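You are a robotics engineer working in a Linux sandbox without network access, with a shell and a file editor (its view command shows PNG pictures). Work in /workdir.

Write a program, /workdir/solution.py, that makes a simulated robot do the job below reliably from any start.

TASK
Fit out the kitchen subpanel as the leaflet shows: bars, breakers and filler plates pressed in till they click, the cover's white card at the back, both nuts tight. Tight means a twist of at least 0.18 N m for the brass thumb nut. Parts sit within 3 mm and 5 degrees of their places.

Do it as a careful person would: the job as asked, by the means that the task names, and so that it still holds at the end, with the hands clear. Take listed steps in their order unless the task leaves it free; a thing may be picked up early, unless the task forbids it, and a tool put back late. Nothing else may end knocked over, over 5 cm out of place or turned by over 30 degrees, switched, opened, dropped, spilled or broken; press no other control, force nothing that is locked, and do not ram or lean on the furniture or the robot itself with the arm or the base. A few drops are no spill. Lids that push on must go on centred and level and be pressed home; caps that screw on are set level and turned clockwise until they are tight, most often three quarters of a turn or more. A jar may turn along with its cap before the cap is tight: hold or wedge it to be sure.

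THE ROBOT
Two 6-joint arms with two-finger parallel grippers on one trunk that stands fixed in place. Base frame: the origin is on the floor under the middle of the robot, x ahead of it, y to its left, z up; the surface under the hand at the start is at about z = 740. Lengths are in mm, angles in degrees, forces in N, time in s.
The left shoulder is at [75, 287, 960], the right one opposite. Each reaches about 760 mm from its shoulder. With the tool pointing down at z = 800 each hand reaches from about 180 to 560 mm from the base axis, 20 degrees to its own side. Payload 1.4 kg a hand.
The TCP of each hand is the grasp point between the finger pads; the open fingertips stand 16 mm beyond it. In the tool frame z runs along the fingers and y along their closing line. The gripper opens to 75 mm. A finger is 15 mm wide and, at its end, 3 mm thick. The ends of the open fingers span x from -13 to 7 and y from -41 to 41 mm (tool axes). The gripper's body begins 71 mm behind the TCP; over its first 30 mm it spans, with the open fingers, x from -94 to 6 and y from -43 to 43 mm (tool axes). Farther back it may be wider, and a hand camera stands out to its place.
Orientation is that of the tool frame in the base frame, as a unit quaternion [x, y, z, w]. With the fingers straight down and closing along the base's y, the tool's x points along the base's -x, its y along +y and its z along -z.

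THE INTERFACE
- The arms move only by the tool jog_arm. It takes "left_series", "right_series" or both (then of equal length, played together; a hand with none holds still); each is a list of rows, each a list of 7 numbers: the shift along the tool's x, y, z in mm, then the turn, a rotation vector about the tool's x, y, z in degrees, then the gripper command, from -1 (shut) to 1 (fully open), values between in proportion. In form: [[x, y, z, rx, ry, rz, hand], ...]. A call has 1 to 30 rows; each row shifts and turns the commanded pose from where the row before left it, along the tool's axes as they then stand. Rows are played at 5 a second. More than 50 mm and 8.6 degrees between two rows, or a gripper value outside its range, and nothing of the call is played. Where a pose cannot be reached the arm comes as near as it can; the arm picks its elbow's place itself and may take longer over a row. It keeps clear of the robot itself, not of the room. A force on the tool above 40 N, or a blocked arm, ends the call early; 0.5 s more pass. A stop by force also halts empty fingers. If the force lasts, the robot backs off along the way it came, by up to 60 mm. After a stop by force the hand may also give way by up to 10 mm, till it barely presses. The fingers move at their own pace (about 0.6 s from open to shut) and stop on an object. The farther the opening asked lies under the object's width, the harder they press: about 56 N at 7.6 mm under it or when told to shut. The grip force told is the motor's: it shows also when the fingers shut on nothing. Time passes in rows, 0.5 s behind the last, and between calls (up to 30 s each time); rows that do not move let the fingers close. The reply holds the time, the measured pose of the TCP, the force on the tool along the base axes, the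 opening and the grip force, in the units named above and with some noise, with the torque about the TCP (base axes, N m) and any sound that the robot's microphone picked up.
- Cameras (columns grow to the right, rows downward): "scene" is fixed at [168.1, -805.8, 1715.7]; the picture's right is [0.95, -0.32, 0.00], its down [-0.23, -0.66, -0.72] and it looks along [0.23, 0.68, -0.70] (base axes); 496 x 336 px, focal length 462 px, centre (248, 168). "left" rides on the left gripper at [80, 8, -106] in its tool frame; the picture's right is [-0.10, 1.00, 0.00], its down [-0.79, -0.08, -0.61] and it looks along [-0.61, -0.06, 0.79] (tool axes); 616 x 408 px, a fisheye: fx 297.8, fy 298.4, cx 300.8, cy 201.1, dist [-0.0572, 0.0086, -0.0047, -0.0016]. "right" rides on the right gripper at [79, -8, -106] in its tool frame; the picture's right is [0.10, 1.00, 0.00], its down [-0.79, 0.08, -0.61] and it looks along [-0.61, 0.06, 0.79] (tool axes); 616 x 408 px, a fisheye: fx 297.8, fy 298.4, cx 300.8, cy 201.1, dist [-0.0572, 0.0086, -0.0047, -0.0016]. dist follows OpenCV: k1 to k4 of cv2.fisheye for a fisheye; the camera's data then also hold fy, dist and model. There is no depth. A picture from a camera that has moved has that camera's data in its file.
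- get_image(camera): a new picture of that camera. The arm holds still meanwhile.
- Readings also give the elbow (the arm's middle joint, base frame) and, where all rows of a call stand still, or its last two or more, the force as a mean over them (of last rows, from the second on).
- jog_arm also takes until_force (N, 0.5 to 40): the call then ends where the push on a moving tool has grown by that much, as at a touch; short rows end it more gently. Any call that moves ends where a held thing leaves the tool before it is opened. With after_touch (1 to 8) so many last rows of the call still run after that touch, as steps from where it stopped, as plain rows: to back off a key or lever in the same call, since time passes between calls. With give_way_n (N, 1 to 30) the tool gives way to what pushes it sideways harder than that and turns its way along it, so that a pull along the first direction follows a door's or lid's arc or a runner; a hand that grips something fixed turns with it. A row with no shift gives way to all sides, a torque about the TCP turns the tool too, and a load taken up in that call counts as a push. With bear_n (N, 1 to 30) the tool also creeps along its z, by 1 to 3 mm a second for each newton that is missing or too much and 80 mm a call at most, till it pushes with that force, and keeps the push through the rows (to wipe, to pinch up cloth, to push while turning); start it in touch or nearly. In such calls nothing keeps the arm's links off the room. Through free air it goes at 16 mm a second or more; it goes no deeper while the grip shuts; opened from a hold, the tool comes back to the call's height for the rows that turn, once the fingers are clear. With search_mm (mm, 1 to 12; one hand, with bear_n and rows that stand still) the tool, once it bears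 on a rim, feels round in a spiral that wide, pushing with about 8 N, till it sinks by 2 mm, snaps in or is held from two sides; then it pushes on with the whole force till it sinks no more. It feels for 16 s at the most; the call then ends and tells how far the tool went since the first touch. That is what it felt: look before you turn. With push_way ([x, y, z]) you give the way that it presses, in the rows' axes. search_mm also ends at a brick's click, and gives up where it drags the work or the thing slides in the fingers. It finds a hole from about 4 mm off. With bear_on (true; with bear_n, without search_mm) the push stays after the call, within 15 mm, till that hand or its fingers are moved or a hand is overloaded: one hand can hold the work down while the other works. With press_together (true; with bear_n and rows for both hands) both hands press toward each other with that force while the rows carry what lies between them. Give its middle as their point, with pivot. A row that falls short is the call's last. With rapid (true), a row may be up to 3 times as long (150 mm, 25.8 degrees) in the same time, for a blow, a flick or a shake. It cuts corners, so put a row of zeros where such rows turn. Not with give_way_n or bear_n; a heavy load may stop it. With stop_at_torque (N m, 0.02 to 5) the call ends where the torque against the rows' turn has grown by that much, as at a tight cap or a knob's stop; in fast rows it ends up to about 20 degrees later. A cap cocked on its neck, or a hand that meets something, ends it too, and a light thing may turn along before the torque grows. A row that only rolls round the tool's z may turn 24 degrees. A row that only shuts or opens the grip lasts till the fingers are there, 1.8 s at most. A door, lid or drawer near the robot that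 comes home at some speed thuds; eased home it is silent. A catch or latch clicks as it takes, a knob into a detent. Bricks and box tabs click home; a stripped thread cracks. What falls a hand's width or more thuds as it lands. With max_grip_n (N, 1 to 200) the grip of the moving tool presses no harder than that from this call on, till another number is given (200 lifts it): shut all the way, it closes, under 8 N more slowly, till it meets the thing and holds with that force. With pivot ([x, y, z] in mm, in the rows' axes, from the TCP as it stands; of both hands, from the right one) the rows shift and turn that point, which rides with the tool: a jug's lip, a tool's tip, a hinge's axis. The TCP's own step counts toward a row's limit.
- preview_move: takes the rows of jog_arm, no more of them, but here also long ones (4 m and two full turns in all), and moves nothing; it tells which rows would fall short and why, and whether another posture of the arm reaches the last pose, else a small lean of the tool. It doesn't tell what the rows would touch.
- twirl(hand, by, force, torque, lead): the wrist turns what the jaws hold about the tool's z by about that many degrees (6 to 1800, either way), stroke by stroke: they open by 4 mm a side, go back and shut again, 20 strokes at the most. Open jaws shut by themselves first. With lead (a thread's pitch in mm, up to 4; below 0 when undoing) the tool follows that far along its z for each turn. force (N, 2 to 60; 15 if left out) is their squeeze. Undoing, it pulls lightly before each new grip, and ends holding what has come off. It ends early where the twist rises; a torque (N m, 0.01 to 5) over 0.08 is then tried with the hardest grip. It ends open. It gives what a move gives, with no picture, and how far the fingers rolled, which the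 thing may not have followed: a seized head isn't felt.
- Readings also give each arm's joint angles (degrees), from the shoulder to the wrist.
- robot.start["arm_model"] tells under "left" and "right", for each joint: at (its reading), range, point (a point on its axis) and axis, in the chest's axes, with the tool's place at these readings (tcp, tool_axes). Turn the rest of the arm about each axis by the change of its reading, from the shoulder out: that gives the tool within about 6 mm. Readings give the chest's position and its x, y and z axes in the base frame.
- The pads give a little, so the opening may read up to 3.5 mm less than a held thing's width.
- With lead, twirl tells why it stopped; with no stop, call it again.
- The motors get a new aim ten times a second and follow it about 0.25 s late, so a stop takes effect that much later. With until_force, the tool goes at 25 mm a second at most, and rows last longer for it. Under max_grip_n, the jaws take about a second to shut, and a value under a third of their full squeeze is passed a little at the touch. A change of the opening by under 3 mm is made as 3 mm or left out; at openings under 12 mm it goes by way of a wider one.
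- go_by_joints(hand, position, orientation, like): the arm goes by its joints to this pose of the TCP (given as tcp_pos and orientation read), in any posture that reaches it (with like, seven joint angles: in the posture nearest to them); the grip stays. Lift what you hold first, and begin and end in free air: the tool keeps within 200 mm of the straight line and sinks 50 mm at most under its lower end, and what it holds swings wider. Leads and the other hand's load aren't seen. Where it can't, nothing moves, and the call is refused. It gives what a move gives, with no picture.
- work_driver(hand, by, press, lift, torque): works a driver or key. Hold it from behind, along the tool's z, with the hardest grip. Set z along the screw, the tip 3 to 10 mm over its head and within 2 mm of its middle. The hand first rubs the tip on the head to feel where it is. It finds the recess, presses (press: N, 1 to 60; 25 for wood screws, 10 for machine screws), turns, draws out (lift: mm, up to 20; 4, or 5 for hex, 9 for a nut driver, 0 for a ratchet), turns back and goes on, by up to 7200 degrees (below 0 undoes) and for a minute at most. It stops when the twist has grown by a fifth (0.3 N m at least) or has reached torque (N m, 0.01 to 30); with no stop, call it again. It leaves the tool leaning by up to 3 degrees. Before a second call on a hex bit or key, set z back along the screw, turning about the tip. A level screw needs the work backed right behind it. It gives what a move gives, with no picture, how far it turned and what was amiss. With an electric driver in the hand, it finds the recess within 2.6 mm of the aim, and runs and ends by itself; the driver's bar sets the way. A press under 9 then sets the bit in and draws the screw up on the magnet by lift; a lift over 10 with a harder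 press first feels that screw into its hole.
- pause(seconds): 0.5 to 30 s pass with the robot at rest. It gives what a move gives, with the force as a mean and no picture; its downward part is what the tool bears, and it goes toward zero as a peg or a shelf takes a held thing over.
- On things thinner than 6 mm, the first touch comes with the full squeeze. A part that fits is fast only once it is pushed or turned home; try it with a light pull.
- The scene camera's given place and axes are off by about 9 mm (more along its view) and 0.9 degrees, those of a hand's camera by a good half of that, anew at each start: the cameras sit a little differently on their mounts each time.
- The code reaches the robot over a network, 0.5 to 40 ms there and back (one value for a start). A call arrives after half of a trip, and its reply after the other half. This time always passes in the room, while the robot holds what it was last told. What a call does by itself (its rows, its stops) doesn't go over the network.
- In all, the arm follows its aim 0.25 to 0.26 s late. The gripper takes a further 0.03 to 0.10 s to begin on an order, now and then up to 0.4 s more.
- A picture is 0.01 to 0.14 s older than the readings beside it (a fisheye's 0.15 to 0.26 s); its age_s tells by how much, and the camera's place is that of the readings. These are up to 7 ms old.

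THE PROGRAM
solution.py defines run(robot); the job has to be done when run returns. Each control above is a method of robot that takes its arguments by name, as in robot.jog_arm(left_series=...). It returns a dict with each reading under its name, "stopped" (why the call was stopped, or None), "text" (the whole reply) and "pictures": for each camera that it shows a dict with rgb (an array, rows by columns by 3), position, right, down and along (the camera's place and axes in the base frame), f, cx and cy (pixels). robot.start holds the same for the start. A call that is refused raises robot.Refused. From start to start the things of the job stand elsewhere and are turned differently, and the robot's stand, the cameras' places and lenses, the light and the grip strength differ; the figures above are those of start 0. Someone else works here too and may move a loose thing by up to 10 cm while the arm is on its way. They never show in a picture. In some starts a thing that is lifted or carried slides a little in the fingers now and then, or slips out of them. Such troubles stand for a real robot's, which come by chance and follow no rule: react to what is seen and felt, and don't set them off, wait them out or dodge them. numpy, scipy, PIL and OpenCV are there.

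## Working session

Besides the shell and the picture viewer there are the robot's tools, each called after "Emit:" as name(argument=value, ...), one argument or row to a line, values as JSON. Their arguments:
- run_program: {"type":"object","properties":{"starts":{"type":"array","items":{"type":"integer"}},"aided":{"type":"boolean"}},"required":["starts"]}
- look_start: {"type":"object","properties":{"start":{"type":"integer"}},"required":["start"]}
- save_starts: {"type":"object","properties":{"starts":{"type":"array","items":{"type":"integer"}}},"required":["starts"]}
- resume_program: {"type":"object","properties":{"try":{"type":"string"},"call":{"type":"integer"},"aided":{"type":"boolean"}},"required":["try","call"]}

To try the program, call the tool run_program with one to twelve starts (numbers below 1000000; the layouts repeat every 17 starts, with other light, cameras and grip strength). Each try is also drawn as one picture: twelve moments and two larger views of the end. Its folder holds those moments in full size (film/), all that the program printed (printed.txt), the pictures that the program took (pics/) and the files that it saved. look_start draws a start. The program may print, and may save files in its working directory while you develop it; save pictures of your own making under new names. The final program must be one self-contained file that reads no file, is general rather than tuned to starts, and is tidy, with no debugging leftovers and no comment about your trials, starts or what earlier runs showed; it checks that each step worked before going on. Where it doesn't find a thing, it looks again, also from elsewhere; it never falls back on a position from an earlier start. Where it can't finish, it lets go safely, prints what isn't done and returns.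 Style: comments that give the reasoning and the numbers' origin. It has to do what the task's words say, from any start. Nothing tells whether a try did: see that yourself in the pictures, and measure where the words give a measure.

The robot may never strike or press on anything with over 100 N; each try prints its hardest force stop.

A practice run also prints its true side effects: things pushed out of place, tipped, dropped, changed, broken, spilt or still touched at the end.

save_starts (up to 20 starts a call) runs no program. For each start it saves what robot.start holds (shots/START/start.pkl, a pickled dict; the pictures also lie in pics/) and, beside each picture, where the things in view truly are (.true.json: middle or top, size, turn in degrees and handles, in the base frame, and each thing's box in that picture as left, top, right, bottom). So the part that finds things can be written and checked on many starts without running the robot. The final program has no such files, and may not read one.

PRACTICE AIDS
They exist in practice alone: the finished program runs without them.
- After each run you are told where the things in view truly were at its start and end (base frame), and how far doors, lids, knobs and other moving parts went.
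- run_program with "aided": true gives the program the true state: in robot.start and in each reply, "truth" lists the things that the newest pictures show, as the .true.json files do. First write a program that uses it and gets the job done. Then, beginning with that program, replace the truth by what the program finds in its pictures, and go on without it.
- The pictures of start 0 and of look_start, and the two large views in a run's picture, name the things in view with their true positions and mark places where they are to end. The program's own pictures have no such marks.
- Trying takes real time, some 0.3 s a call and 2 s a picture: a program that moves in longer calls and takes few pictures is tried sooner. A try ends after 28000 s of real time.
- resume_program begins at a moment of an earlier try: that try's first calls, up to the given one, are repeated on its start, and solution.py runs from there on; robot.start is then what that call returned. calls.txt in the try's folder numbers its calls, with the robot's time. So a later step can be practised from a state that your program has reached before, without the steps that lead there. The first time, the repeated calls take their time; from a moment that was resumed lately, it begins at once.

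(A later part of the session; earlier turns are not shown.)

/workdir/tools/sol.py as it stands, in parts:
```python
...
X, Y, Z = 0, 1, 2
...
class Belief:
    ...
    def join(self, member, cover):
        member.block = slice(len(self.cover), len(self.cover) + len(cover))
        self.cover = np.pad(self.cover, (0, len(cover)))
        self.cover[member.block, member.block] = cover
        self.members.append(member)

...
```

```bash
cd /workdir; for s in 9 10 11 15 16; do echo "== $s"; grep -n -B14 -A3 "doesn't go home" runs/029_start$s/log.txt | cut -c1-190 | sed 's/hand\[[^]]*\]//' | grep -v "^--" | awk 'NR<=20'; done
```

```text
== 9
417-    look 628 l d0.7/0.1 enc:46/15 nut:61/41  rel[-0.9 -0.2 22.  -0.  -0.2 -0.2] F[ 0. -1.  0.] TRUE[-0.4 -3.6 20. ] 1.0/1
418-    look 630 l d1.2/0.3 nut:50/42  rel[ 0.5  7.9  9.1  4.1 -0.  -0.2] F[-0.  0.  2.] TRUE[-5.6 -9.2  8. ] 1.0/1
419-    look 634 l d0.7/0.1 enc:57/18 nut:41/44  rel[-1.4  2.1 31.2  1.8  0.5 -0. ] F[-1.  1. -1.] TRUE[-0.7 -4.5 29. ] 1.0/2
420-    follow nut
421-    look 636 l d0.6/0.1 enc:39/18 nut:58/39  rel[ 0.5 -0.6 24.5 -5.2 -0.8  0. ] F[-1.  1.  0.] TRUE[-1.  -2.3 23. ] 1.0/4
422-    look 638 l d0.7/0.2 nut:56/39  rel[ 1.5  0.2 15.3 -0.9 -0.7  0.1] F[ 2. -1. -1.] TRUE[-3.2 -2.6 14. ] 1.0/1
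423-    look 640 l d1.0/0.2 enc:32/15 nut:57/36  rel[ 2.8  7.4  9.2  0.8 -0.   0.3] F[-0.  1.  1.] TRUE[-7.5 -8.5  8. ] 2.0/1
424-    look 644 l d0.9/0.1 enc:41/18 nut:57/40  rel[ 2.3 -0.7 28.2  0.3 -0.  -0.2] F[ 0.  0. -2.] TRUE[-2.8 -1.6 27. ] 1.0/0
425-    look 646 l d2.2/0.3 enc:42/18 nut:58/40  rel[ 3.   0.2 28.7  0.4  0.1 -0.3] F[-0. -0.  1.] TRUE[-4.1 -2.2 27. ] 1.0/1
426-    look 648 l d1.0/0.2 enc:36/18 nut:54/40  rel[ 1.9 -1.3 24.6 -0.6 -0.2 -0.1] F[ 1. -0. -0.] TRUE[-2.8 -1.6 23. ] 1.0/0
427-    look 650 l d1.3/0.2 nut:55/39  rel[ 2.7  9.2  8.7  3.6 -0.4  0.1] F[-1.  0.  4.] TRUE[-7.8 -9.4  7. ] 2.0/1
428-    look 654 l d0.7/0.1 enc:49/17 nut:47/40  rel[ 0.1  2.8 26.6 -0.5 -0.2  0. ] F[-1. -1. -0.] TRUE[-2.9 -4.8 25. ] 2.0/3
429-    look 656 l d0.6/0.1 enc:49/17 nut:45/42  rel[-0.1  1.8 23.6  2.2  0.2  0. ] F[ 0.  1. -1.] TRUE[-1.7 -4.2 22. ] 2.0/2
430-    look 658 l d2.0/0.2 nut:47/37  rel[ 1.7  9.1  8.4  1.6 -0.5 -0.1] F[-1.  0.  2.] TRUE[-6.9 -9.8  7. ] 2.0/4
431: SETBACK [660 t983 c180] it doesn't go home
432-  plan 0.5s nut [524. 120. 835.] yaw-101 tilt1 left fam-1 tilt45>44 skew0 [485. 128. 796.] up1.0
433-  set_down [660 t983 c181]
434-    look 663 l d1.0/0.3 enc:34/15 yel:44/49 nut:57/38 
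== 10
361-    follow nut
362-    look 584 l d0.8/0.2 enc:56/36 nut:53/36  rel[ 6.6  4.4  9.  -3.2  4.8 -0.2] F[-0. -0.  4.] TRUE[12.6 -4.1  6. ] -76.0/5
363-    look 588 l d1.0/0.2 enc:57/41 nut:55/38  rel[ 2.2  0.6 25.9 -0.  -0.2 -0.5] F[ 1.  0. -1.] TRUE[ 7.3 -3.9 24. ] -76.0/1
364-    look 590 l d0.8/0.2 enc:56/42 nut:56/37  rel[ 1.   0.8 25.1 -0.  -0.   0.1] F[0. 0. 0.] TRUE[ 6.7 -2.6 23. ] -75.0/1
365-    look 592 l d0.8/0.2 enc:54/44 nut:49/36  rel[ 7.7  5.4  9.3  0.5 -0.2  0.1] F[-1.  0.  3.] TRUE[14.  -3.6  8. ] -75.0/1
366-    look 596 l d0.4/0.1 enc:55/41 nut:54/37  rel[ 0.2 -1.2 26.7 -0.1  0.1  0. ] F[ 1.  0. -1.] TRUE[ 4.1 -3.6 25. ] -75.0/1
367-    look 598 l d0.8/0.2 enc:62/40 nut:48/34  rel[ 6.7  3.8  8.9  1.9 -2.8 -0. ] F[-1. -0.  3.] TRUE[11.7 -3.7  7. ] -75.0/1
368-    look 602 l d0.2/0.1 enc:55/36 nut:52/37  rel[-0.1  0.3 31.4 -0.7  1.  -0. ] F[ 1. -0.  0.] TRUE[ 4.9 -1.8 29. ] -75.0/2
369-    look 604 l d0.9/0.2 enc:59/45 nut:41/34  rel[ 6.1  7.5  9.1  3.3 -4.1 -0. ] F[-0.  0.  3.] TRUE[13.9 -1.4  7. ] -75.0/0
370-    look 608 l d1.6/0.2 enc:55/36 nut:47/37  rel[-0.2  2.2 30.7 -0.5 -0.5  0.2] F[-2. -1.  0.] TRUE[ 6.6 -0.4 29. ] -75.0/5
371-    follow nut
372-    look 610 l d0.9/0.2 enc:56/36 nut:60/37  rel[ 1.5  0.3 26.8 -3.   4.6  0.3] F[ 0.  1. -0.] TRUE[ 6.3 -3.5 25. ] -75.0/5
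373-    follow nut
374-    look 612 l d0.8/0.3 enc:55/43 nut:46/35  rel[11.8  3.1  7.2  0.9 -0.6 -0.2] F[1. 0. 2.] TRUE[15.1 -8.5  6. ] -76.0/1
375: SETBACK [614 t1002 c188] it doesn't go home
376-  plan 0.5s nut [521. 390. 832.] yaw-23 tilt1 left fam-1 tilt46>47 skew0 [479. 375. 797.] up1.0
377-  set_down [614 t1002 c190]
378-    look 617 l d1.4/0.2 enc:54/16 nut:66/35 
== 11
355-    look 581 r d0.8/0.1 enc:79/24 nut:49/42  rel[-0.5 -1.3 22.7  2.3 -0.8 -0.1] F[2. 2. 0.] TRUE[-2.4  0.9 20. ] -19.0/2
356-    look 583 r d0.7/0.1 enc:69/28 nut:48/41  rel[ 1.   3.5 26.4  0.1 -0.4 -0.2] F[-2. -1.  0.] TRUE[-6.4  3.9 24. ] -19.0/3
357-    look 585 r d1.4/0.1 enc:80/27 nut:54/40  rel[-2.   2.1 20.6 -1.8  0.9  0.3] F[-2. -3.  0.] TRUE[-5.4 -0.1 19. ] -18.0/4
358-    look 587 r d1.5/0.1 enc:83/22 nut:47/41  rel[-2.1  2.3 15.1  1.8 -0.3  0. ] F[ 2.  2. -1.] TRUE[-6.4  0.9 13. ] -18.0/3
359-    look 590 r d0.9/0.2 enc:69/25 nut:54/43  rel[ 2.3  3.3 33.3  0.5 -0.9 -0.3] F[ 1. -1. -0.] TRUE[-5.5  4.9 31. ] -19.0/4
360-    look 592 r d0.3/0.0 enc:80/20 nut:52/43  rel[-0.   1.  24.5  0.5 -0.3 -0.2] F[ 1. -1. -0.] TRUE[-4.4  2.9 22. ] -18.0/5
361-    look 594 r d0.8/0.2 enc:74/27 nut:47/41  rel[ 4.2  8.   8.2  0.5 -0.8 -0. ] F[-2. -2.  3.] TRUE[-10.5   8.8   6. ] -17.0/6
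362-    look 598 r d1.4/0.1 enc:67/26 nut:48/42  rel[ 0.4  3.4 24.  -0.1  0.3  0.2] F[ 2.  1. -0.] TRUE[-6.4  3.9 22. ] -17.0/7
363-    look 600 r d1.1/0.1 enc:81/25 nut:45/40  rel[ 0.6 -1.1 18.1 -1.4  0.8  0.2] F[ 2.  0. -1.] TRUE[-2.4  1.9 16. ] -17.0/8
364-    look 602 r d0.2/0.0 enc:75/25 nut:49/42  rel[ 2.5  0.5 17.4  1.  -0.   0.2] F[ 1.  1. -1.] TRUE[-3.5  4.9 15. ] -17.0/6
365-    look 604 r d0.9/0.3 enc:84/28 nut:46/41  rel[ 6.4  4.9  8.4  1.2 -1.5 -0.6] F[-1. -1. -1.] TRUE[-6.6  9.9  6. ] -18.0/5
366-    look 608 r d0.7/0.1 enc:74/22 nut:49/42  rel[ 0.   0.6 29.1  0.6  0.1 -0.2] F[ 0.  1. -2.] TRUE[-4.4  2.9 27. ] -17.0/7
367-    look 610 r d0.7/0.1 enc:75/25 nut:48/43  rel[-1.1 -1.1 27.8  0.8 -0.4  0.1] F[-5. -4.  0.] TRUE[-3.4  0.9 25. ] -17.0/7
368-    look 612 r d0.8/0.2 enc:76/28 nut:40/41  rel[ 2.6  7.3  8.7  2.7 -1.7  0. ] F[0. 1. 1.] TRUE[-10.5   7.8   6. ] -17.0/7
369: SETBACK [614 t982 c177] it doesn't go home
370-  plan 0.8s nut [512.  86. 834.] yaw-16 tilt3 right fam-1 tilt42>39 skew0 [472.  72. 797.] up1.0
371-  set_down [614 t982 c178]
372-    look 617 r d0.4/0.1 enc:80/24 nut:47/43 
466-    press 30 moved [-0.1 -0.3 -0.1] [ 0. -1. -0.] False
467-    look 805 l d0.4/0.2 fil:69/79  rel[-1.   3.4 30.2  0.2  0.2  0.1] F[-1.  0.  0.] TRUE[-2.6  3.1 30.5] 1.0/2
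== 15
473-    look 766 l d0.4/0.1 fil:47/41  rel[ 1.  -0.8  0.9  0.1 -1.3 -0.2] F[ 1. -1.  6.] TRUE[ 0.7 -0.6  1.5] 0.0/2
474-    press 24 moved [ 0.1 -0.1 -0.7] [ 0. -1. -0.] False
475-    press 30 moved [ 0.2 -0.3 -0.1] [ 2. -1.  0.] False
476-    look 772 l d0.5/0.2 fil:52/76  rel[-0.3 -0.4 30.3 -0.4  0.4 -0.2] F[-2. -0.  0.] TRUE[-0.4  0.3 30.5] 0.0/0
477-    look 774 l d0.5/0.2 blu:32/22 fil:50/72  rel[-0.2  1.6 27.8  0.4  0.7 -0.1] F[ 0. -0.  0.] TRUE[ 0.4  1.4 27.5] 0.0/1
478-    look 776 l d1.0/0.2 fil:43/64  rel[ 0.5  1.8  6.1  0.3 -1.2  0. ] F[-1. -1. 11.] TRUE[1.4 1.5 5.5] 0.0/1
479-    press 24 moved [-0.1  0.  -0.2] [-1.  0.  0.] False
480-    press 30 moved [ 0.2 -0.1 -0.2] [-1. -0.  1.] False
481-    look 782 l d0.5/0.1 fil:52/71  rel[ 0.  -1.  30.1 -0.2  0.6  0.3] F[0. 0. 0.] TRUE[ 0.7 -0.6 30.5] 1.0/0
482-      ! 783  heard: snap
483-    look 784 l d0.8/0.3 fil:41/31  rel[ 0.7 -0.7  0.5 -0.4 -0.6  0.3] F[-2.  0.  4.] TRUE[ 0.7 -0.6  0.5] 0.0/1
484-      ! 785  heard: pop
485-    press 24 moved [-0.1 -0.1 -1.3] [ 1. -0.  2.] False
486-    press 30 moved [-0.2 -0.1 -0.2] [-1.  1.  1.] False
487: SETBACK [788 t1353 c204] it doesn't go home
488-  plan 0.0s filler [401. 171. 832.] yaw-7 tilt1 left fam-1 tilt11>11 skew0 [386. 219. 798.] up1.0
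489-  set_down [788 t1353 c204]
490-    look 791 l d1.1/0.1 enc:86/39 fil:69/71 
== 16
440-    look 629 l d0.6/0.1 enc:80/41 nut:66/38  rel[-0.4  0.2 27.2 -0.  -0.  -0.1] F[ 0. -1. -1.] TRUE[ 4.4 -5.1 25. ] 76.0/0
441-    look 631 l d1.2/0.1 enc:83/40 nut:64/38  rel[-0.4 -1.4 27.1 -0.8  0.7  0. ] F[-0.  0.  0.] TRUE[ 6.2 -5.8 25. ] 76.0/1
442-    look 633 l d0.5/0.1 enc:85/48 nut:50/37 fil:48/67  rel[ -5.  -10.2   2.1  -2.4   1.6   0.2] F[ 2. -1.  0.] TRUE[ 12.6 -11.5   0. ] 76.0/2
443-    look 637 l d0.8/0.2 enc:81/40 nut:58/38  rel[ 1.  -0.1 26.9  0.7 -0.1  0. ] F[ 1. -0. -0.] TRUE[ 5.1 -3.2 25. ] 75.0/5
444-    look 639 l d0.8/0.1 enc:84/39 nut:54/38  rel[-1.1  1.3 25.7 -0.3  0.4 -0.2] F[1. 0. 0.] TRUE[ 2.5 -4.4 23. ] 75.0/4
445-    follow nut
446-    look 641 l d1.3/0.3 enc:85/42 nut:66/30 fil:45/68  rel[-6.4 -5.4  8.6  3.4 -1.9 -0.3] F[-2.  1.  4.] TRUE[  8.7 -13.2   7. ] 75.0/3
447-    look 645 l d1.7/0.1 enc:88/41 nut:71/33 fil:43/68  rel[-0.6  2.9 26.1  0.4  0.2 -0.3] F[ 1. -0.  0.] TRUE[ 2.1 -5.3 24. ] 75.0/1
448-    look 647 l d1.3/0.1 enc:86/45 nut:69/33 fil:43/68  rel[-0.3 -0.5 26.7 -0.8  0.3 -0.3] F[-1.  0.  1.] TRUE[ 5.3 -5.4 25. ] 75.0/2
449-    look 649 l d0.9/0.2 enc:84/44 nut:70/33 fil:45/67  rel[ 2.9  0.5 21.   0.   0.1  0.1] F[-1.  0. -0.] TRUE[ 5.4 -2.3 19. ] 76.0/1
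450-    look 651 l d0.7/0.1 enc:88/49 nut:69/31 fil:45/67  rel[ 2.4 -0.2 17.4  0.4 -0.1  0.2] F[ 0. -0.  0.] TRUE[ 6.  -3.6 16. ] 76.0/1
451-    look 653 l d0.4/0.2 enc:83/43 nut:57/32 fil:47/54  rel[-3.6 -9.1  4.8 -0.7  0.5  0.2] F[ 2.  0. -0.] TRUE[ 13.  -10.5   3. ] 76.0/0
452-    look 657 l d0.8/0.1 enc:87/46 nut:64/33 fil:44/66  rel[-1.2 -0.9 26.3  0.1 -0.  -0.1] F[-1. -0. -1.] TRUE[ 4.9 -6.4 25. ] 75.0/1
453-    look 659 l d0.9/0.1 enc:75/48 nut:58/29  rel[-6.6 -8.   5.9 -1.3  0.7 -0.2] F[ 2. -1.  1.] TRUE[ 11. -13.   5.] 75.0/0
454: SETBACK [661 t1063 c222] it doesn't go home
455-  plan 0.8s nut [431. 120. 840.] yaw97 tilt1 left fam-1 tilt51>50 skew0 [450. 142. 797.] up1.0
456-  set_down [661 t1063 c224]
457-    look 664 l d0.9/0.2 nut:64/22 
```

```bash
cd /workdir; cat > tools/t56.py <<'E'
# per insertion: name, tilt, calls, outcome
import sys,re,glob,collections
R=collections.defaultdict(list)
for f in sys.argv[1:]:
    L=open(f).read().split('\n');name=''
    for i,l in enumerate(L):
        if l.startswith('INSTALL'): name=l.split('[')[0].split()[-1]
        m=re.match(r'  insert \[(\d+) .* tilt(\d+)',l)
        if m:
            j=i+1
            while j<len(L) and L[j].startswith('    '): j+=1
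            looks=sum('rel[' in x for x in L[i:j]);bad='SETBACK' in L[j]
            R[name].append((int(m[2]),looks,bad,f.split('start')[1].split('/')[0]))
for k,v in R.items(): print(k,' '.join('%d:%d%s'%(t,n,'X(%s)'%s if b else '(%s)'%s if n>12 else '') for t,n,b,s in sorted(v)))
E
python3 tools/t56.py runs/029_start*/log.txt; grep -B12 "didn't get down" runs/029_start{9,15,16}/log.txt | sed 's/runs.029_start//; s/.log.txt//' | cut -c1-170 | grep -v "choose\|INSTALL"
```

```text
bar 0:4 0:4 1:4 1:4 1:14(10) 3:4 10:4 10:5 10:6 10:12 11:4 11:8 31:9 40:5
breaker 0:0X(9) 0:4 0:4 0:4 0:5 0:5 0:6 0:6 0:6 0:8 1:4 1:4 1:4 9:7 10:4 10:5 10:5 10:5 10:5 10:5 10:5 10:6 10:6 10:6 10:7 11:7 20:0X(15) 20:0X(16) 20:4 20:5 20:5 20:5 20:6 20:6 20:7 20:9 21:4 21:7 30:6 30:7 31:5 31:5 31:6 31:6 31:19(15)
cover 0:6 5:6 10:7 10:11 11:7 27:23(10)
nut 0:4 0:4 0:5 1:4 1:4 10:4 11:9 19:4 20:4 20:4 28:23X(11) 28:26X(9) 29:5 29:5 30:18X(10) 30:20X(16) 39:0X(12)
filler 0:4 0:4 0:5 9:4 9:4 9:7 9:10 9:13(9) 9:15(16) 9:22X(11) 11:10 11:17X(15) 21:5 30:8
9-  plan 0.1s black breaker [215. -19. 867.] yaw175 tilt98 right fam-1 tilt11>0 skew0 [ 523. -119.  767.] up0.0
9-  set_down [452 t703 c142]
9-    look 454 r d2.2/0.1 bla:72/148 enc:92/51 hand[ 0.2  0.  -0.1  0.1  0.   0.7]
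9-    look 456 r d1.0/0.3 bla:69/153 hand[ 0.1 -0.  -0.  -0.2 -0.1  0.1]
9-    look 458 r d1.9/0.2 bla:70/155 hand[ 0.1 -0.   0.   0.   0.1 -0. ]
9-    down [ 0.1 -0.3 -1.1  0.1  0.1 -0. ] [-2. -2.  0.]
9-    look 466 r d1.0/0.2 enc:95/40 
9-  lies black breaker [ 491. -123.  767.] yaw114 tilt90 [ 0.1  0.1 -1.9  0.2 -0.1  0.3]
9-  plan 0.0s black breaker [ 491. -123.  767.] yaw114 tilt90 left fam0 tilt50>40 skew0 [371. 381. 740.] up1.0
9-  take [466 t719 c144]
9-    look 469 l d1.7/0.2 enc:79/257 
9-    look 471 l d1.7/0.3 enc:84/284 
9: SETBACK [475 t736 c145] the hand didn't get down
9-  plan 0.0s black breaker [ 492. -123.  767.] yaw117 tilt90 right fam0 tilt50>40 skew0 [ 474. -123.  748.] up1.0
9-  take [475 t736 c145]
9-    look 479 r d3.0/0.8 enc:85/312 
9-    look 481 r d2.3/0.5 enc:84/355 
9: SETBACK [485 t754 c146] the hand didn't get down
9-  plan 0.0s black breaker [ 497. -125.  767.] yaw126 tilt90 left fam0 tilt50>40 skew0 [390. 372. 740.] up1.0
9-  take [485 t754 c146]
9-    follow black breaker
9-    look 489 l d1.5/0.2 enc:79/243 
9-  took False w55.4/41.8 False
9-  plan 0.0s black breaker [ 508. -121.  766.] yaw149 tilt90 left fam0 tilt50>40 skew0 [390. 372. 740.] up1.0
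9-  take [489 t765 c147]
9-    look 491 l d1.0/0.1 enc:80/236 
9-    look 493 l d1.8/0.2 enc:79/238 
9: SETBACK [497 t774 c148] the hand didn't get down
--
15- surveyed [30 t56 c53] [] [(array([-0.2,  0.4,  0.2, -0.9, -0.5, -1.3]), array([-0.1, -1.2])), (array([-0.5,  1. , -0.3, -1.1,  0.1,  6.8]), array([-0.1, -0.9]))]
15-  plan 0.0s neutral bar [ 470. -116.  763.] yaw96 tilt0 left fam1 tilt30>30 skew0 FINAL
15-  take [30 t56 c55]
15-    look 33 l d1.2/0.1  
15-    look 35 l d1.0/0.2  
15: SETBACK [39 t102 c56] the hand didn't get down
--
16-  lies filler [357.  85. 749.] yaw38 tilt90 [-0.  -2.2  1.4 -0.   0.  -0. ]
16- RECOVER [1117 t1940 c306] ['filler']
16-    follow filler
16-    look 1119 l d0.9/0.1  
16-    look 1121 l d0.5/0.2 enc:72/29 
16-    look 1123 l d0.6/0.1 enc:76/58 
16-  plan 0.4s filler [355.  80. 749.] yaw-94 tilt90 right fam0 tilt50>40 skew0 [ 454. -112.  747.] up1.0
16-  take [1123 t1949 c308]
16-    look 1126 r d1.9/0.3 enc:90/75 
16-    follow filler
16-    look 1128 r d0.2/0.2 enc:85/78 
16-    look 1130 r d1.9/0.2 car:46/164 enc:86/64 
16: SETBACK [1134 t1968 c311] the hand didn't get down
```

```bash
cd /workdir; sed -n 110,240p src/60_arm.py
```

```text
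    # ----- its camera

    def learn_bench_colour(self, features):
        """The bench fills much of every picture: follow the commonest colour near the last estimate."""
        colour = self.bench_colour
        for _ in range(4):
            bench = features[(np.abs(features - colour) < (0.06, 0.06, 1.0)).all(1)]
            if len(bench) < 1500:
                return
            colour = np.append(np.median(bench[:, :2], 0), np.percentile(bench[:, 2], 60))
        self.pictures_taken += 1
        self.bench_colour += (colour - self.bench_colour) / min(self.pictures_taken, 8)

    def picture(self):
        return View(self.robot.get_image(camera=self.side)["pictures"][self.side], self)

    def find_mount(self, views):
        """The camera sits some 4 mm and 0.3 degrees off its given place; the fingers' outline tells how."""
        half = views[0].opening / 2
        shape = Shape([(stuff, corners + (0, sign * half, 0)) for sign in (-1, 1) for stuff, corners in finger_solids(sign)], 1.5)
        rows = np.linalg.inv(twist_map(shift(*shape.middle), self.mount[:3, 3]))
        cover = rows @ spread(3.7, 0.3) @ rows.T

        def outline(edges):
            points = shape.points[edges.samples]
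            return (edges.materials == ANY).any(0) & (points[:, Z] > np.where(points[:, X] > 0, -42, -29))

        body = Body(shape, inverse(self.given_mount))
        best = max((Fit(view, body, [], cover, outline) for view in views), key=lambda fit: fit.match * fit.size)
        body.pose = body.pose @ nudge(best.step, shape.middle)
        fits = [Fit(view, body, [], cover / 100, outline) for view in views]
        stiffness = np.linalg.inv(cover)
        step = np.linalg.solve(stiffness + sum(fit.information for fit in fits),
                               sum(fit.pull for fit in fits) - stiffness @ best.step)
        self.mount = inverse(body.pose @ nudge(step, shape.middle))
        return best.match

    # ----- its moves

    def play(self, path, start=None, may_stop=False, **options):
        """Play poses, as the motors read them, one to a row if the row's limits allow. Tells whether all were played.

        Rows are steps of the command. Counted from the present reading, they make up for the arm's lag as well.
        """
        path = [self.read if start is None else start, *path]
        path[1:] = [pose for a, b in zip(path, path[1:]) for pose in between(a, b, 48, 8.4)]
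        steps = [step_of(inverse(a) @ b) for a, b in zip(path, path[1:])]
        rows = [[*step[:3].tolist(), *np.degrees(step[3:]).tolist(), self.grip] for step in steps]
        for first in range(0, len(rows), 30):
            try:
                reply = self.robot.jog_arm(**{self.side + "_series": rows[first:first + 30]}, **options)
            except self.robot.Refused as refusal:
                raise Setback(f"a move was refused: {refusal}") from None
            self.take_reading(reply)
            self.aim = self.read if reply["stopped"] else path[min(first + 30, len(rows))]
            for sound in re.findall(r"\b(?:snap|pop)\b", reply["text"]):  # a part clicks in, or is pulled out
                self.clicked = sound == "snap"
            if self.held and self.opening < 4:
                raise Setback(f"the {self.held.name} slipped out of the fingers")
            if reply["stopped"] and not may_stop:
                raise Setback(reply["stopped"])
            if reply["stopped"]:
                return False
        return True

    def wait(self, rows, **options):
        return self.play([self.aim] * rows, self.aim, True, **options)

    def follow(self, poses, mm=25.0, **options):
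        """Move the tool through these true poses, straight from one to the next."""
        path = [self.reading_for(pose) for a, b in zip([self.pose, *poses], poses) for pose in between(a, b, mm, 7.6)]
        return self.play(path + 2 * path[-1:], **options)  # still rows, since pictures are a quarter second old

    def line(self, pose, mm=25.0):
        self.follow([pose], mm)

    def home_in(self, pose, tolerance, tries=3):
        """The soft joints leave the tool up to 5 mm off; each further move takes out most of what is left."""
        for _ in range(tries):
            if np.less(gap(self.pose, pose), (tolerance, 1.5)).all():
                break
            self.line(pose)
        return gap(self.pose, pose)[0]

    def swing_angles(self, poses, mm):
        """Joint angles, row by row, that turn evenly from pose to pose, which stays within reach all the way."""
        rows = [self.angles]
        for pose in poses:
            start, end = rows[-1], joint_angles(self.base, self.reading_for(pose))
            tools = tool_pose(self.base, np.linspace(start, end, 21))
            largest = np.max([gap(a, b) for a, b in zip(tools, tools[1:])], 0)
            rows += list(np.linspace(start, end, int(20 * max(largest / (mm, mm / 5.6))) + 2)[1:])
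        return np.array(rows)

    def set_opening(self, opening, squeeze=FULL_GRIP, wait=True):
        self.grip = float(np.clip(opening / 37.5 - 1, -1, 1))
        # A jolt as the fingers meet or leave a part may stop them once.
        if wait and not any(self.wait(1, max_grip_n=squeeze) for _ in range(2)):
            raise Setback("the fingers are stopped by force")

    def ease(self):
        """Bring the command back to where the tool has got to, so that it bears on nothing."""
        self.play([self.read] * 2, self.aim, True)

    def press(self, force, rock):
        """Push the held part straight down with that force, rocking it by so many degrees, then ease off altogether.

        The joints are springs. Each is aimed past its place by the torque that the push asks of it, which
        leaves no force to the side; a command that simply lay deeper would shove the enclosure about.
        """
        frames, about = joint_frames(self.base, self.angles), carry(self.read @ self.held.local, self.held.shape.middle)
        levers = np.array([twist_map(frame, about)[Z, 3 + axis] for frame, axis in zip(frames, JOINT_AXES)]) / 1000
        shares = np.r_[np.linspace(0.3, 1, 8), np.ones(12 if rock else 3), 0.7, 0.4, 0.15, 0, 0]
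        angles = self.angles - np.degrees(np.outer(shares, force * levers / STIFFNESS))
        axes = turn(Z, 45 * np.arange(len(shares)))[:, :3, X] * np.radians(rock) * (shares[:, None] == 1)
        path = nudge(np.c_[0 * axes, axes], about) @ tool_pose(self.base, np.clip(angles, JOINT_LOW, JOINT_HIGH))
        self.play(list(path), self.aim, True, max_grip_n=FULL_GRIP)

    def outline(self):
        """Points on the hand and its load, in the tool's frame."""
        points = [skin(PALM, 500), finger_points(np.eye(4)[None], np.array([[self.opening, 37.5 * (self.grip + 1)]]))[0]]
        return np.vstack(points + [carry(self.held.local, skin(self.held.shape))] if self.held else points)
```

```bash
cd /workdir; python3 tools/t56.py runs/027_start*/log.txt; awk '/INSTALL filler/{c++} c>=2' runs/029_start16/log.txt | grep -v "rel\[" | sed 's/hand\[[^]]*\]//' | cut -c1-150 | head -120
```

```text
bar 0:4 0:4 1:4 1:6 1:6 8:8 9:4 9:4 9:6 9:6 9:6 9:19X(2) 20:26X(2) 21:7 28:7 29:4 31:4
breaker 0:4 0:4 0:4 0:4 0:5 0:5 0:5 0:6 0:6 0:6 0:6 0:6 0:7 0:7 0:7 0:7 1:5 5:7 10:4 10:5 10:5 10:6 10:6 10:6 10:6 11:6 18:5 20:4 20:5 20:5 20:5 20:6 20:6 20:7 21:5 21:5 29:4 29:6 30:5 30:6 30:7 30:8 31:5 31:6 31:10 39:8 40:4 49:7 50:19X(3)
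cover 3:4 4:4 9:10X(7) 10:9 10:13(7) 10:28X(7) 11:4 12:4
nut 1:4 1:5 8:4 10:5 28:5 29:6 29:10 39:19(4) 40:6 42:10 49:4 51:21X(0) 52:4
filler 9:4 9:5 9:6 9:7 9:11X(4) 10:4 10:5 10:9X(4) 11:4 11:4 11:24X(8) 21:4 21:4
INSTALL filler [1016 t1787 c285] 393MB
  plan 0.2s filler [ 614. -156.  757.] yaw-172 tilt124 right fam0 tilt34>0 skew0 [ 484. -147.  757.] up0.0
  take [1016 t1787 c285]
    look 1019 r d1.3/0.2 enc:96/77 
    reconsider False filler [ 625. -150.  741.] yaw-179 tilt70 by 22/178
  took False w62.4/48.8 False
  plan 0.8s filler [ 625. -150.  741.] yaw-179 tilt70 None
    look 1021 r d0.9/0.1  
    look 1023 r d2.1/0.3 enc:95/52 
    follow filler
    look 1025 r d0.6/0.2 enc:94/23 
   choose True filler [ 608. -154.  757.] yaw42 tilt90
 SETBACK [1025 t1806 c289] no way to bring a filler to its place
  plan 0.2s filler [ 608. -154.  757.] yaw42 tilt90 right fam0 tilt30>30 skew0 [ 501. -127.  757.] up0.0
  take [1025 t1806 c289]
    look 1027 r d1.3/0.3 enc:89/57 
    look 1029 r d0.9/0.1  
    down [-0.2  0.  -0.3 -0.  -0.2  0.2] [-3. -0.  1.]
    look 1034 r d1.1/0.1 enc:87/56 fil:49/90 
  took True w48.6/48.8 [-0.4 -0.1 -2.2 -0.   0.8 -0.3]
  plan 0.2s filler [ 607. -155.  856.] yaw15 tilt91 right fam-1 tilt30>31 skew0 [ 451. -128.  757.] up0.0
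  set_down [1034 t1819 c290]
    look 1036 r d1.2/0.1 enc:95/28 fil:61/80 
    look 1038 r d1.1/0.1 enc:89/47 fil:61/84 fil:45/16 
    down [-0.9 -2.  -1.8  0.7  0.1 -0.3] [ 2. -1.  3.]
    look 1047 r d0.6/0.2 enc:90/41 
  lies filler [ 451. -119.  757.] yaw50 tilt90 [-0.   2.5  1.2 -0.8 -0.   0.1]
  plan 0.1s filler [ 451. -119.  757.] yaw50 tilt90 left fam0 tilt50>40 skew0 [448. 148. 797.] up1.0
  take [1047 t1837 c293]
    look 1050 l d1.0/0.1  
    look 1052 l d1.8/0.3  
    look 1054 l d0.6/0.1  
    down [ 0.9  0.1  0.3 -0.  -0.   0. ] [-2.  1.  0.]
    follow filler
    look 1060 l d1.1/0.2 fil:68/69 
  took True w48.5/48.8 [-2.7 -0.  -0.3  0.1 -4.8 -0.1]
  plan 0.2s filler [ 449. -117.  853.] yaw102 tilt94 left fam-1 tilt50>45 skew0 [ 475. -126.  756.] up0.0
  set_down [1060 t1859 c295]
    look 1062 l d0.6/0.1 fil:38/71 
    look 1064 l d0.8/0.1 fil:57/70 
    down [-2.6 -0.5 -0.7  0.  -0.3 -0.1] [-1.  1.  2.]
    look 1073 l d1.0/0.2  
  lies filler [ 467. -123.  756.] yaw139 tilt90 [ 0.1 -0.8  0.1  0.2 -0.1  0. ]
  plan 0.1s filler [ 467. -123.  756.] yaw139 tilt90 left fam0 tilt50>40 skew0 [448. 148. 797.] up1.0
  take [1073 t1874 c296]
    look 1075 l d1.1/0.3  
    look 1077 l d2.3/0.2  
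    down [ 0.   0.4 -0.   0.1  0.4  0.1] [-1.  2.  0.]
    look 1082 l d1.2/0.2 fil:41/45 
  took True w48.5/48.8 [-0.6  0.1 -0.3  0.1 -0.4 -0.2]
  plan 0.1s filler [ 466. -122.  852.] yaw-20 tilt90 left fam-1 tilt49>40 skew0 [448. 148. 797.] up1.0
  set_down [1082 t1885 c297]
    look 1084 l d1.6/0.1 fil:90/45 
    look 1086 l d0.6/0.1 fil:88/45 
    down [ 0.5 -0.3 -0.   0.  -0.  -0.1] [-1.  2.  1.]
    look 1093 l d0.9/0.3  
  lies filler [448. 149. 804.] yaw-131 tilt0 [-1.1 -1.3 -0.   0.  -0.1 -0.2]
  plan 0.0s filler [448. 149. 804.] yaw-131 tilt0 left fam0 tilt10>10 skew0 FINAL
  take [1093 t1900 c300]
    look 1095 l d0.8/0.1 enc:58/23 
    reconsider False filler [450. 153. 804.] yaw-123 tilt122 by 4/178
  took False w62.5/48.8 False
  plan 0.4s filler [450. 153. 804.] yaw-123 tilt122 left fam0 tilt22>10 skew0 [358. 152. 749.] up0.0
  take [1095 t1907 c301]
    look 1097 l d0.9/0.2 fil:44/98 
    look 1099 l d1.1/0.2  
    down [ 0.1 -0.2  0.9  0.5  0.1  0.2] [-1.  1.  1.]
    look 1104 l d0.9/0.1 fil:37/88 fil:47/28 
  took True w48.8/48.8 [-0.3  0.1  0.2  0.1 -0.3 -0.1]
  plan 0.3s filler [448. 150. 858.] yaw-125 tilt122 left fam-1 tilt23>10 skew0 [357.  94. 749.] up0.0
  set_down [1104 t1923 c304]
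    look 1106 l d1.5/0.2 fil:36/91 
    look 1108 l d1.1/0.2 fil:36/91 
    down [-0.1 -0.1 -1.4  0.1  0.1  0.1] [-1.  2.  3.]
    look 1117 l d1.3/0.2 fil:26/93 
    reconsider True filler [357.  85. 749.] yaw38 tilt90 by 0/0
  lies filler [357.  85. 749.] yaw38 tilt90 [-0.  -2.2  1.4 -0.   0.  -0. ]
 RECOVER [1117 t1940 c306] ['filler']
    follow filler
    look 1119 l d0.9/0.1  
    look 1121 l d0.5/0.2 enc:72/29 
    look 1123 l d0.6/0.1 enc:76/58 
  plan 0.4s filler [355.  80. 749.] yaw-94 tilt90 right fam0 tilt50>40 skew0 [ 454. -112.  747.] up1.0
  take [1123 t1949 c308]
    look 1126 r d1.9/0.3 enc:90/75 
    follow filler
    look 1128 r d0.2/0.2 enc:85/78 
    look 1130 r d1.9/0.2 car:46/164 enc:86/64 
 SETBACK [1134 t1968 c311] the hand didn't get down
  plan 1.1s filler [355.  72. 748.] yaw173 tilt90 right fam2 tilt9>0 skew9 [449. -42. 757.] up0.0
  take [1134 t1968 c312]
    look 1138 r d1.1/0.2 fil:46/50 
    reconsider False filler [354.  78. 747.] yaw-96 tilt14 by 6/176
  took False w32.5/15.0 False
  plan 0.0s filler [354.  78. 747.] yaw-96 tilt14 left fam0 tilt22>10 skew0 FINAL
  take [1138 t1977 c313]
    look 1141 l d0.8/0.1 enc:69/27 
    look 1143 l d1.3/0.2 enc:67/70 fil:44/86 
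    down [ 0.5 -0.   0.7 -0.3  0.1 -0.1] [-1.  1.  0.]
    look 1149 l d0.2/0.1 enc:70/37 fil:47/84 
  took True w49.1/48.8 [-1.7 -0.4  0.3  0.8 -0.6 -1.2]
  plan 0.0s filler [353.  79. 858.] yaw-92 tilt11 left fam-1 tilt19>9 skew0 [425. 167. 797.] up1.0
  set_down [1149 t1999 c314]
    look 1151 l d0.7/0.1 fil:60/76 
    look 1153 l d0.9/0.0 fil:51/80 
    down [-0.8  0.7 -1.6 -0.3 -0.2  0. ] [-0.  1.  5.]
    look 1162 l d1.5/0.1  
  lies filler [424. 168. 805.] yaw-75 tilt0 [-1.5 -0.9 -0.  -0.  -0.  -2.1]
  plan 0.0s filler [424. 168. 805.] yaw-75 tilt0 left fam0 tilt10>10 skew0 FINAL
  take [1162 t2015 c316]
    look 1164 l d1.1/0.1  
    look 1166 l d1.2/0.1  
    down [-0.9  0.9 -0.5  0.  -0.  -0. ] [-0. -1.  0.]
    look 1171 l d0.4/0.2 fil:78/77 
  took True w48.5/48.8 [-0.6  0.2 -0.2 -0.1 -0.8 -0. ]
  plan 0.0s filler [424. 169. 858.] yaw-74 tilt1 left fam-1 tilt10>9 skew0 FINAL
  insert [1171 t2026 c318] tilt9
      ! 1206  heard: snap
    press 24 moved [-0.4  1.2 -1.9] [-3. -1. -0.] True
    look 1210 l d0.6/0.1  
```

```bash
cd /workdir; grep -c "pop" runs/02[79]_start*/log.txt; for s in 11 9 16; do echo == $s; awk '/INSTALL filler/{c++} c>=1' runs/029_start$s/log.txt | grep "INSTALL\|insert\|press\|heard\|rel\[.* [0-9]\.[0-9 ] .* .* .*\] F\|SETB\|took" | sed 's/hand\[[^]]*\]//; s/look [0-9]* . d[0-9./]*//' | awk '!/rel\[/ || /rel\[ *[-0-9.]+ +[-0-9.]+ +-?[0-9]\./' | cut -c1-150 | head -42; done; sed -n 60,133p src/50_belief.py
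```

```text
runs/027_start0/log.txt:0
runs/027_start1/log.txt:0
runs/027_start2/log.txt:0
runs/027_start3/log.txt:0
runs/027_start4/log.txt:0
runs/027_start6/log.txt:0
runs/027_start7/log.txt:0
runs/027_start8/log.txt:0
runs/029_start10/log.txt:0
runs/029_start11/log.txt:0
runs/029_start12/log.txt:0
runs/029_start13/log.txt:0
runs/029_start14/log.txt:0
runs/029_start15/log.txt:1
runs/029_start16/log.txt:0
runs/029_start9/log.txt:0
== 11
INSTALL filler [725 t1224 c196] 333MB
  took True w17.3/17.6 [ 0.2  0.  -0.4 -0.   0.1  0.2]
  took True w48.2/48.8 [-1.9 -0.3 -1.6  0.3 -1.3  0. ]
  insert [761 t1282 c202] tilt9
     fil:77/49  rel[ 0.9  1.9  4.7  0.5 -0.4 -0.1] F[-0.  0.  7.] TRUE[-0.5  2.2  5.5] 1.0/2
    press 24 moved [-0.2  0.4  0.3] [ 1. -2. -1.] False
    press 30 moved [ 0.3  0.1 -0.4] [-2.  0. -1.] False
     fil:76/49  rel[ 0.8  1.7  4.8  0.8 -0.5 -0.1] F[-1. -0.  6.] TRUE[-0.5  2.2  5.5] 1.0/2
    press 24 moved [-1.3 -1.1 -1.2] [ 1. -1. -0.] False
    press 30 moved [-0.2 -0.3 -2.3] [ 1. -0.  0.] False
     blu:38/53 fil:75/27  rel[ 2.1 -0.5  0.9 -0.1 -0.2  0.4] F[-0.  0.  7.] TRUE[ 0.5 -0.8  1.5] 1.0/2
    press 24 moved [ 0.2  0.7 -0.2] [-2. -0.  1.] False
    press 30 moved [0.2 0.4 0.1] [-0. -1.  2.] False
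     fil:77/49  rel[ 0.6  2.3  4.7  0.9 -1.1 -0.2] F[-0. -0.  8.] TRUE[-1.5  2.1  5.5] 1.0/2
    press 24 moved [-0.1  0.5 -0.4] [ 0. -1. -1.] False
    press 30 moved [-0.1 -0.3 -0.1] [ 0. -1. -0.] False
     fil:73/50  rel[ 0.9  2.1  4.9  0.5 -0.5 -0.4] F[ 1. -1.  9.] TRUE[-0.5  2.2  5.5] 0.0/2
    press 24 moved [-0.1  0.5  0.2] [-2.  1.  0.] False
    press 30 moved [ 0.  -0.3 -0.2] [ 0.  1. -0.] False
     blu:33/58 fil:76/43  rel[ 1.9 -0.5  1.5  0.6 -0.7 -0. ] F[-2.  0.  5.] TRUE[ 0.5 -0.8  2.5] 1.0/2
    press 24 moved [-0.1  0.3 -0.1] [-0.  0.  1.] False
    press 30 moved [ 0.   0.1 -0.2] [-1.  0.  2.] False
 SETBACK [829 t1400 c218] it doesn't go home
  took True w48.2/48.8 [-0.6 -0.2 -0.9  0.1 -0.6  0.1]
  insert [851 t1427 c223] tilt9
     fil:68/52  rel[1.3 0.5 4.9 0.2 0.5 0.1] F[0. 1. 8.] TRUE[0.5 0.2 4.5] 1.0/2
    press 24 moved [ 0.4  0.3 -3. ] [ 0.  0. -1.] False
    press 30 moved [ 0.5  0.  -1.4] [ 2.  1. -0.] False
     fil:65/42  rel[ 0.6 -0.1  1.8 -0.3  0.3  0.5] F[-0. -0.  8.] TRUE[0.5 0.2 1.5] 1.0/5
    press 24 moved [-0.4  0.4 -0. ] [ 0. -1.  2.] False
    press 30 moved [ 0.7 -0.  -0.4] [ 3. -2. -0.] False
     fil:66/44  rel[ 1.   0.1  1.4 -0.  -2.3  0.1] F[0. 0. 8.] TRUE[1.5 0.2 1.5] 0.0/2
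      ! 881  heard: snap
    press 24 moved [-0.1  0.2 -1.1] [-2. -1.  1.] True
INSTALL filler [885 t1485 c230] 333MB
  took True w48.2/48.8 [-0.7  0.1 -0.2 -0.2  0.6  0.1]
  insert [897 t1505 c234] tilt30
     enc:88/33 fil:69/40  rel[-0.5  0.2  1.   0.1  0.7 -0.9] F[-2. -2.  4.] TRUE[ 1.5 -0.5  1.5] -1.0/1
    press 24 moved [-0.5 -1.1  0.1] [-2.  0. -0.] False
    press 30 moved [ 0.4  1.3 -1.9] [1. 0. 5.] False
     enc:87/33 fil:66/52  rel[ 1.2 -0.1  4.3  0.1 -0.5 -0.4] F[-1. -2.  6.] TRUE[-0.5  0.5  4.5] -1.0/0
      ! 920  heard: snap
== 9
INSTALL filler [882 t1466 c220] 432MB
  took True w48.1/48.8 [-0.2 -0.1 -1.7  0.2  1.1  0.2]
  took True w48.4/48.8 [-0.3  0.  -0.5 -0.  -0.8  0.1]
  insert [913 t1508 c226] tilt9
     blu:39/50 fil:62/36  rel[-0.1  0.9  0.8  0.3  0.4  0.1] F[-1.  0.  6.] TRUE[ 0.9 -0.6  1.5] 0.0/1
    press 24 moved [-0.2 -0.2 -0.8] [ 2. -0.  0.] False
    press 30 moved [ 0.4  0.6 -0.2] [ 3. -1.  2.] False
     fil:55/25  rel[-0.6  0.8  1.1  0.1 -1.8  0.3] F[-1.  1.  7.] TRUE[ 0.9 -0.6  1.5] 0.0/3
    press 24 moved [0.3 0.7 1.3] [ 2. -0.  1.] False
    press 30 moved [ 0.1 -0.5 -2.3] [2. 0. 1.] False
     blu:41/51 fil:57/29  rel[-0.5  1.1  1.2  0.3  0.8 -0.3] F[ 0. -1.  8.] TRUE[ 0.6 -1.5  1.5] 0.0/1
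      ! 949  heard: snap
    press 24 moved [-0.5  0.3 -1.2] [-3. -0.  2.] True
INSTALL filler [953 t1569 c236] 432MB
  took True w48.4/48.8 [-0.4 -0.1 -0.7 -0.   0.7 -0.1]
  took True w48.4/48.8 [ 0.1 -0.2 -0.8  0.2  0.2 -0.1]
  insert [985 t1622 c242] tilt0
     fil:67/49  rel[ 0.9 -1.   1.1  0.1 -0.7  0.1] F[-1.  1.  8.] TRUE[ 0.5 -0.5  1.5] 0.0/1
    press 24 moved [-0.5  0.2  0.3] [-3. -2.  0.] False
      ! 998  heard: snap
    press 30 moved [ 0.3  0.4 -1.2] [ 1. -1.  2.] True
== 16
INSTALL filler [903 t1577 c261] 393MB
  took False w62.4/48.8 False
  took True w48.5/48.8 [ 0.6  0.1 -2.  -0.1  1.  -0.4]
      ! 923 stopped in row 8 (right hand): the held thing left the tool; the commanded pose is now the measured one heard: thud
 SETBACK [923 t1620 c267] stopped in row 8 (right hand): the held thing left the tool; the commanded pose is now the measured one
 SETBACK [924 t1625 c267] the filler slipped out of the fingers
  took True w17.4/17.6 [-1.1 -0.4 -0.4  0.1 -0.3 -0.2]
  took True w48.5/48.8 [-0.2  0.1  0.1 -0.1 -0.7  0.2]
  insert [992 t1746 c280] tilt9
     fil:50/30  rel[-1.4 -0.7  0.4  0.   0.3  0.2] F[ 2. -0.  6.] TRUE[1.3 0.2 1.5] 0.0/0
    press 24 moved [-0.   0.  -0.2] [-0.  1.  2.] False
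    press 30 moved [-0.3 -1.  -0.8] [ 1. -0.  1.] False
     fil:73/44  rel[-1.  -0.1  0.7 -0.2  0.6 -0.2] F[ 1. -0.  4.] TRUE[1.3 0.2 1.5] 0.0/0
      ! 1012  heard: snap
    press 24 moved [ 0.2 -0.4 -1.1] [-1.  0.  2.] True
INSTALL filler [1016 t1787 c285] 393MB
  took False w62.4/48.8 False
 SETBACK [1025 t1806 c289] no way to bring a filler to its place
  took True w48.6/48.8 [-0.4 -0.1 -2.2 -0.   0.8 -0.3]
  took True w48.5/48.8 [-2.7 -0.  -0.3  0.1 -4.8 -0.1]
  took True w48.5/48.8 [-0.6  0.1 -0.3  0.1 -0.4 -0.2]
  took False w62.5/48.8 False
  took True w48.8/48.8 [-0.3  0.1  0.2  0.1 -0.3 -0.1]
 SETBACK [1134 t1968 c311] the hand didn't get down
  took False w32.5/15.0 False
  took True w49.1/48.8 [-1.7 -0.4  0.3  0.8 -0.6 -1.2]
  took True w48.5/48.8 [-0.6  0.2 -0.2 -0.1 -0.8 -0. ]
  insert [1171 t2026 c318] tilt9
     fil:64/50  rel[ 1.4  0.2  1.1  0.1 -0.3  0.1] F[-3.  0.  2.] TRUE[1.6 0.8 1.5] 0.0/1
      ! 1206  heard: snap
    press 24 moved [-0.4  1.2 -1.9] [-3. -1. -0.] True
    """A thing of the job. It rests in the room, or rides on a parent: an arm or another thing."""

    def __init__(self, belief, name, kind):
        self.belief, self.name, self.kind, self.shape = belief, name, kind, kind.shape
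        self.parent, self.local = None, None  # no pose until it is found
        self.as_gripped = None  # where it sat in the hand at the first look
        belief.join(self, np.eye(6))

    @property
    def pose(self):
        return self.local if self.parent is None else self.parent.pose @ self.local

    @property
    def root(self):
        return self.parent.root if isinstance(self.parent, Thing) else self

    @property
    def middle(self):
        return carry(self.pose, self.shape.middle)

    def correct(self, step):
        if self.local is not None:
            self.local = self.local @ nudge(step, self.shape.middle)

    def twist_map(self, about):
        return twist_map(self.pose @ shift(*self.shape.middle), about)

    def twist_rows(self, about):
        """How the errors move the thing, as a step round a base point."""
        rows = self.belief.rows(self, self.twist_map(about))
        return rows if self.parent is None else rows + self.parent.twist_rows(about)

    def rows_from(self, other):
        """How the errors move the thing, in its own frame, as seen from an arm or another thing."""
        middle = self.middle
        rows = self.twist_rows(middle) - (0 if other is None else other.twist_rows(middle))
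        return np.linalg.solve(self.twist_map(middle), rows)

    def doubt_in(self, frame, cover):
        """A covariance of steps in the axes of any frame, as one of the thing's own errors."""
        rows = np.linalg.solve(self.twist_map(frame[:3, 3]), twist_map(frame, frame[:3, 3]))
        return rows @ cover @ rows.T

    def sliding(self, mm):
        """The covariance of a slide by about so much: between the pads if a hand holds it, else over the ground."""
        degrees = np.degrees(mm / self.shape.radius)
        if self.root.parent is None:
            return self.doubt_in(shift(*self.middle), spread([mm, mm, mm / 10], [degrees / 10, degrees / 10, degrees]))
        if self.kind.large:  # its weight also tips it across the pads
            return self.doubt_in(self.parent.pose, spread(mm, 2 * mm))
        return self.doubt_in(self.parent.pose @ shift(z=10), spread([mm, 0.4, mm], [0.7, 1.3 * mm, 0.7]))

    def put(self, local, parent, cover):
        """Start anew from this pose."""
        self.local, self.parent = local, parent
        self.belief.redefine(self, self.belief.rows(self, np.zeros((6, 6))), cover)

    def hand_over(self, parent, noise):
        """From now on it rides on another parent (None: it rests)."""
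        self.belief.redefine(self, self.rows_from(parent), noise)
        self.local = self.pose if parent is None else inverse(parent.pose) @ self.pose
        self.parent = parent

    def nearest_rest(self):
        """Of its poses at rest on the ground, the one that has it most nearly the same way up."""
        return self.kind.all_rests[(self.kind.all_rests[:, Z, :3] @ self.pose[Z, :3]).round(3).argmax()]

    def lay(self, rest, floor):
        """It is known to lie flat on a floor of that height, the same way up as in this pose."""
        rows, up = self.twist_rows(self.middle), self.pose[:3, :3] @ rest[Z, :3]
        drop = self.middle[Z] - floor - carry(rest, self.shape.middle)[Z]
        self.belief.measure(rows[2:5], [-drop, up[Y], -up[X]], [0.2, 0.004, 0.004])
```

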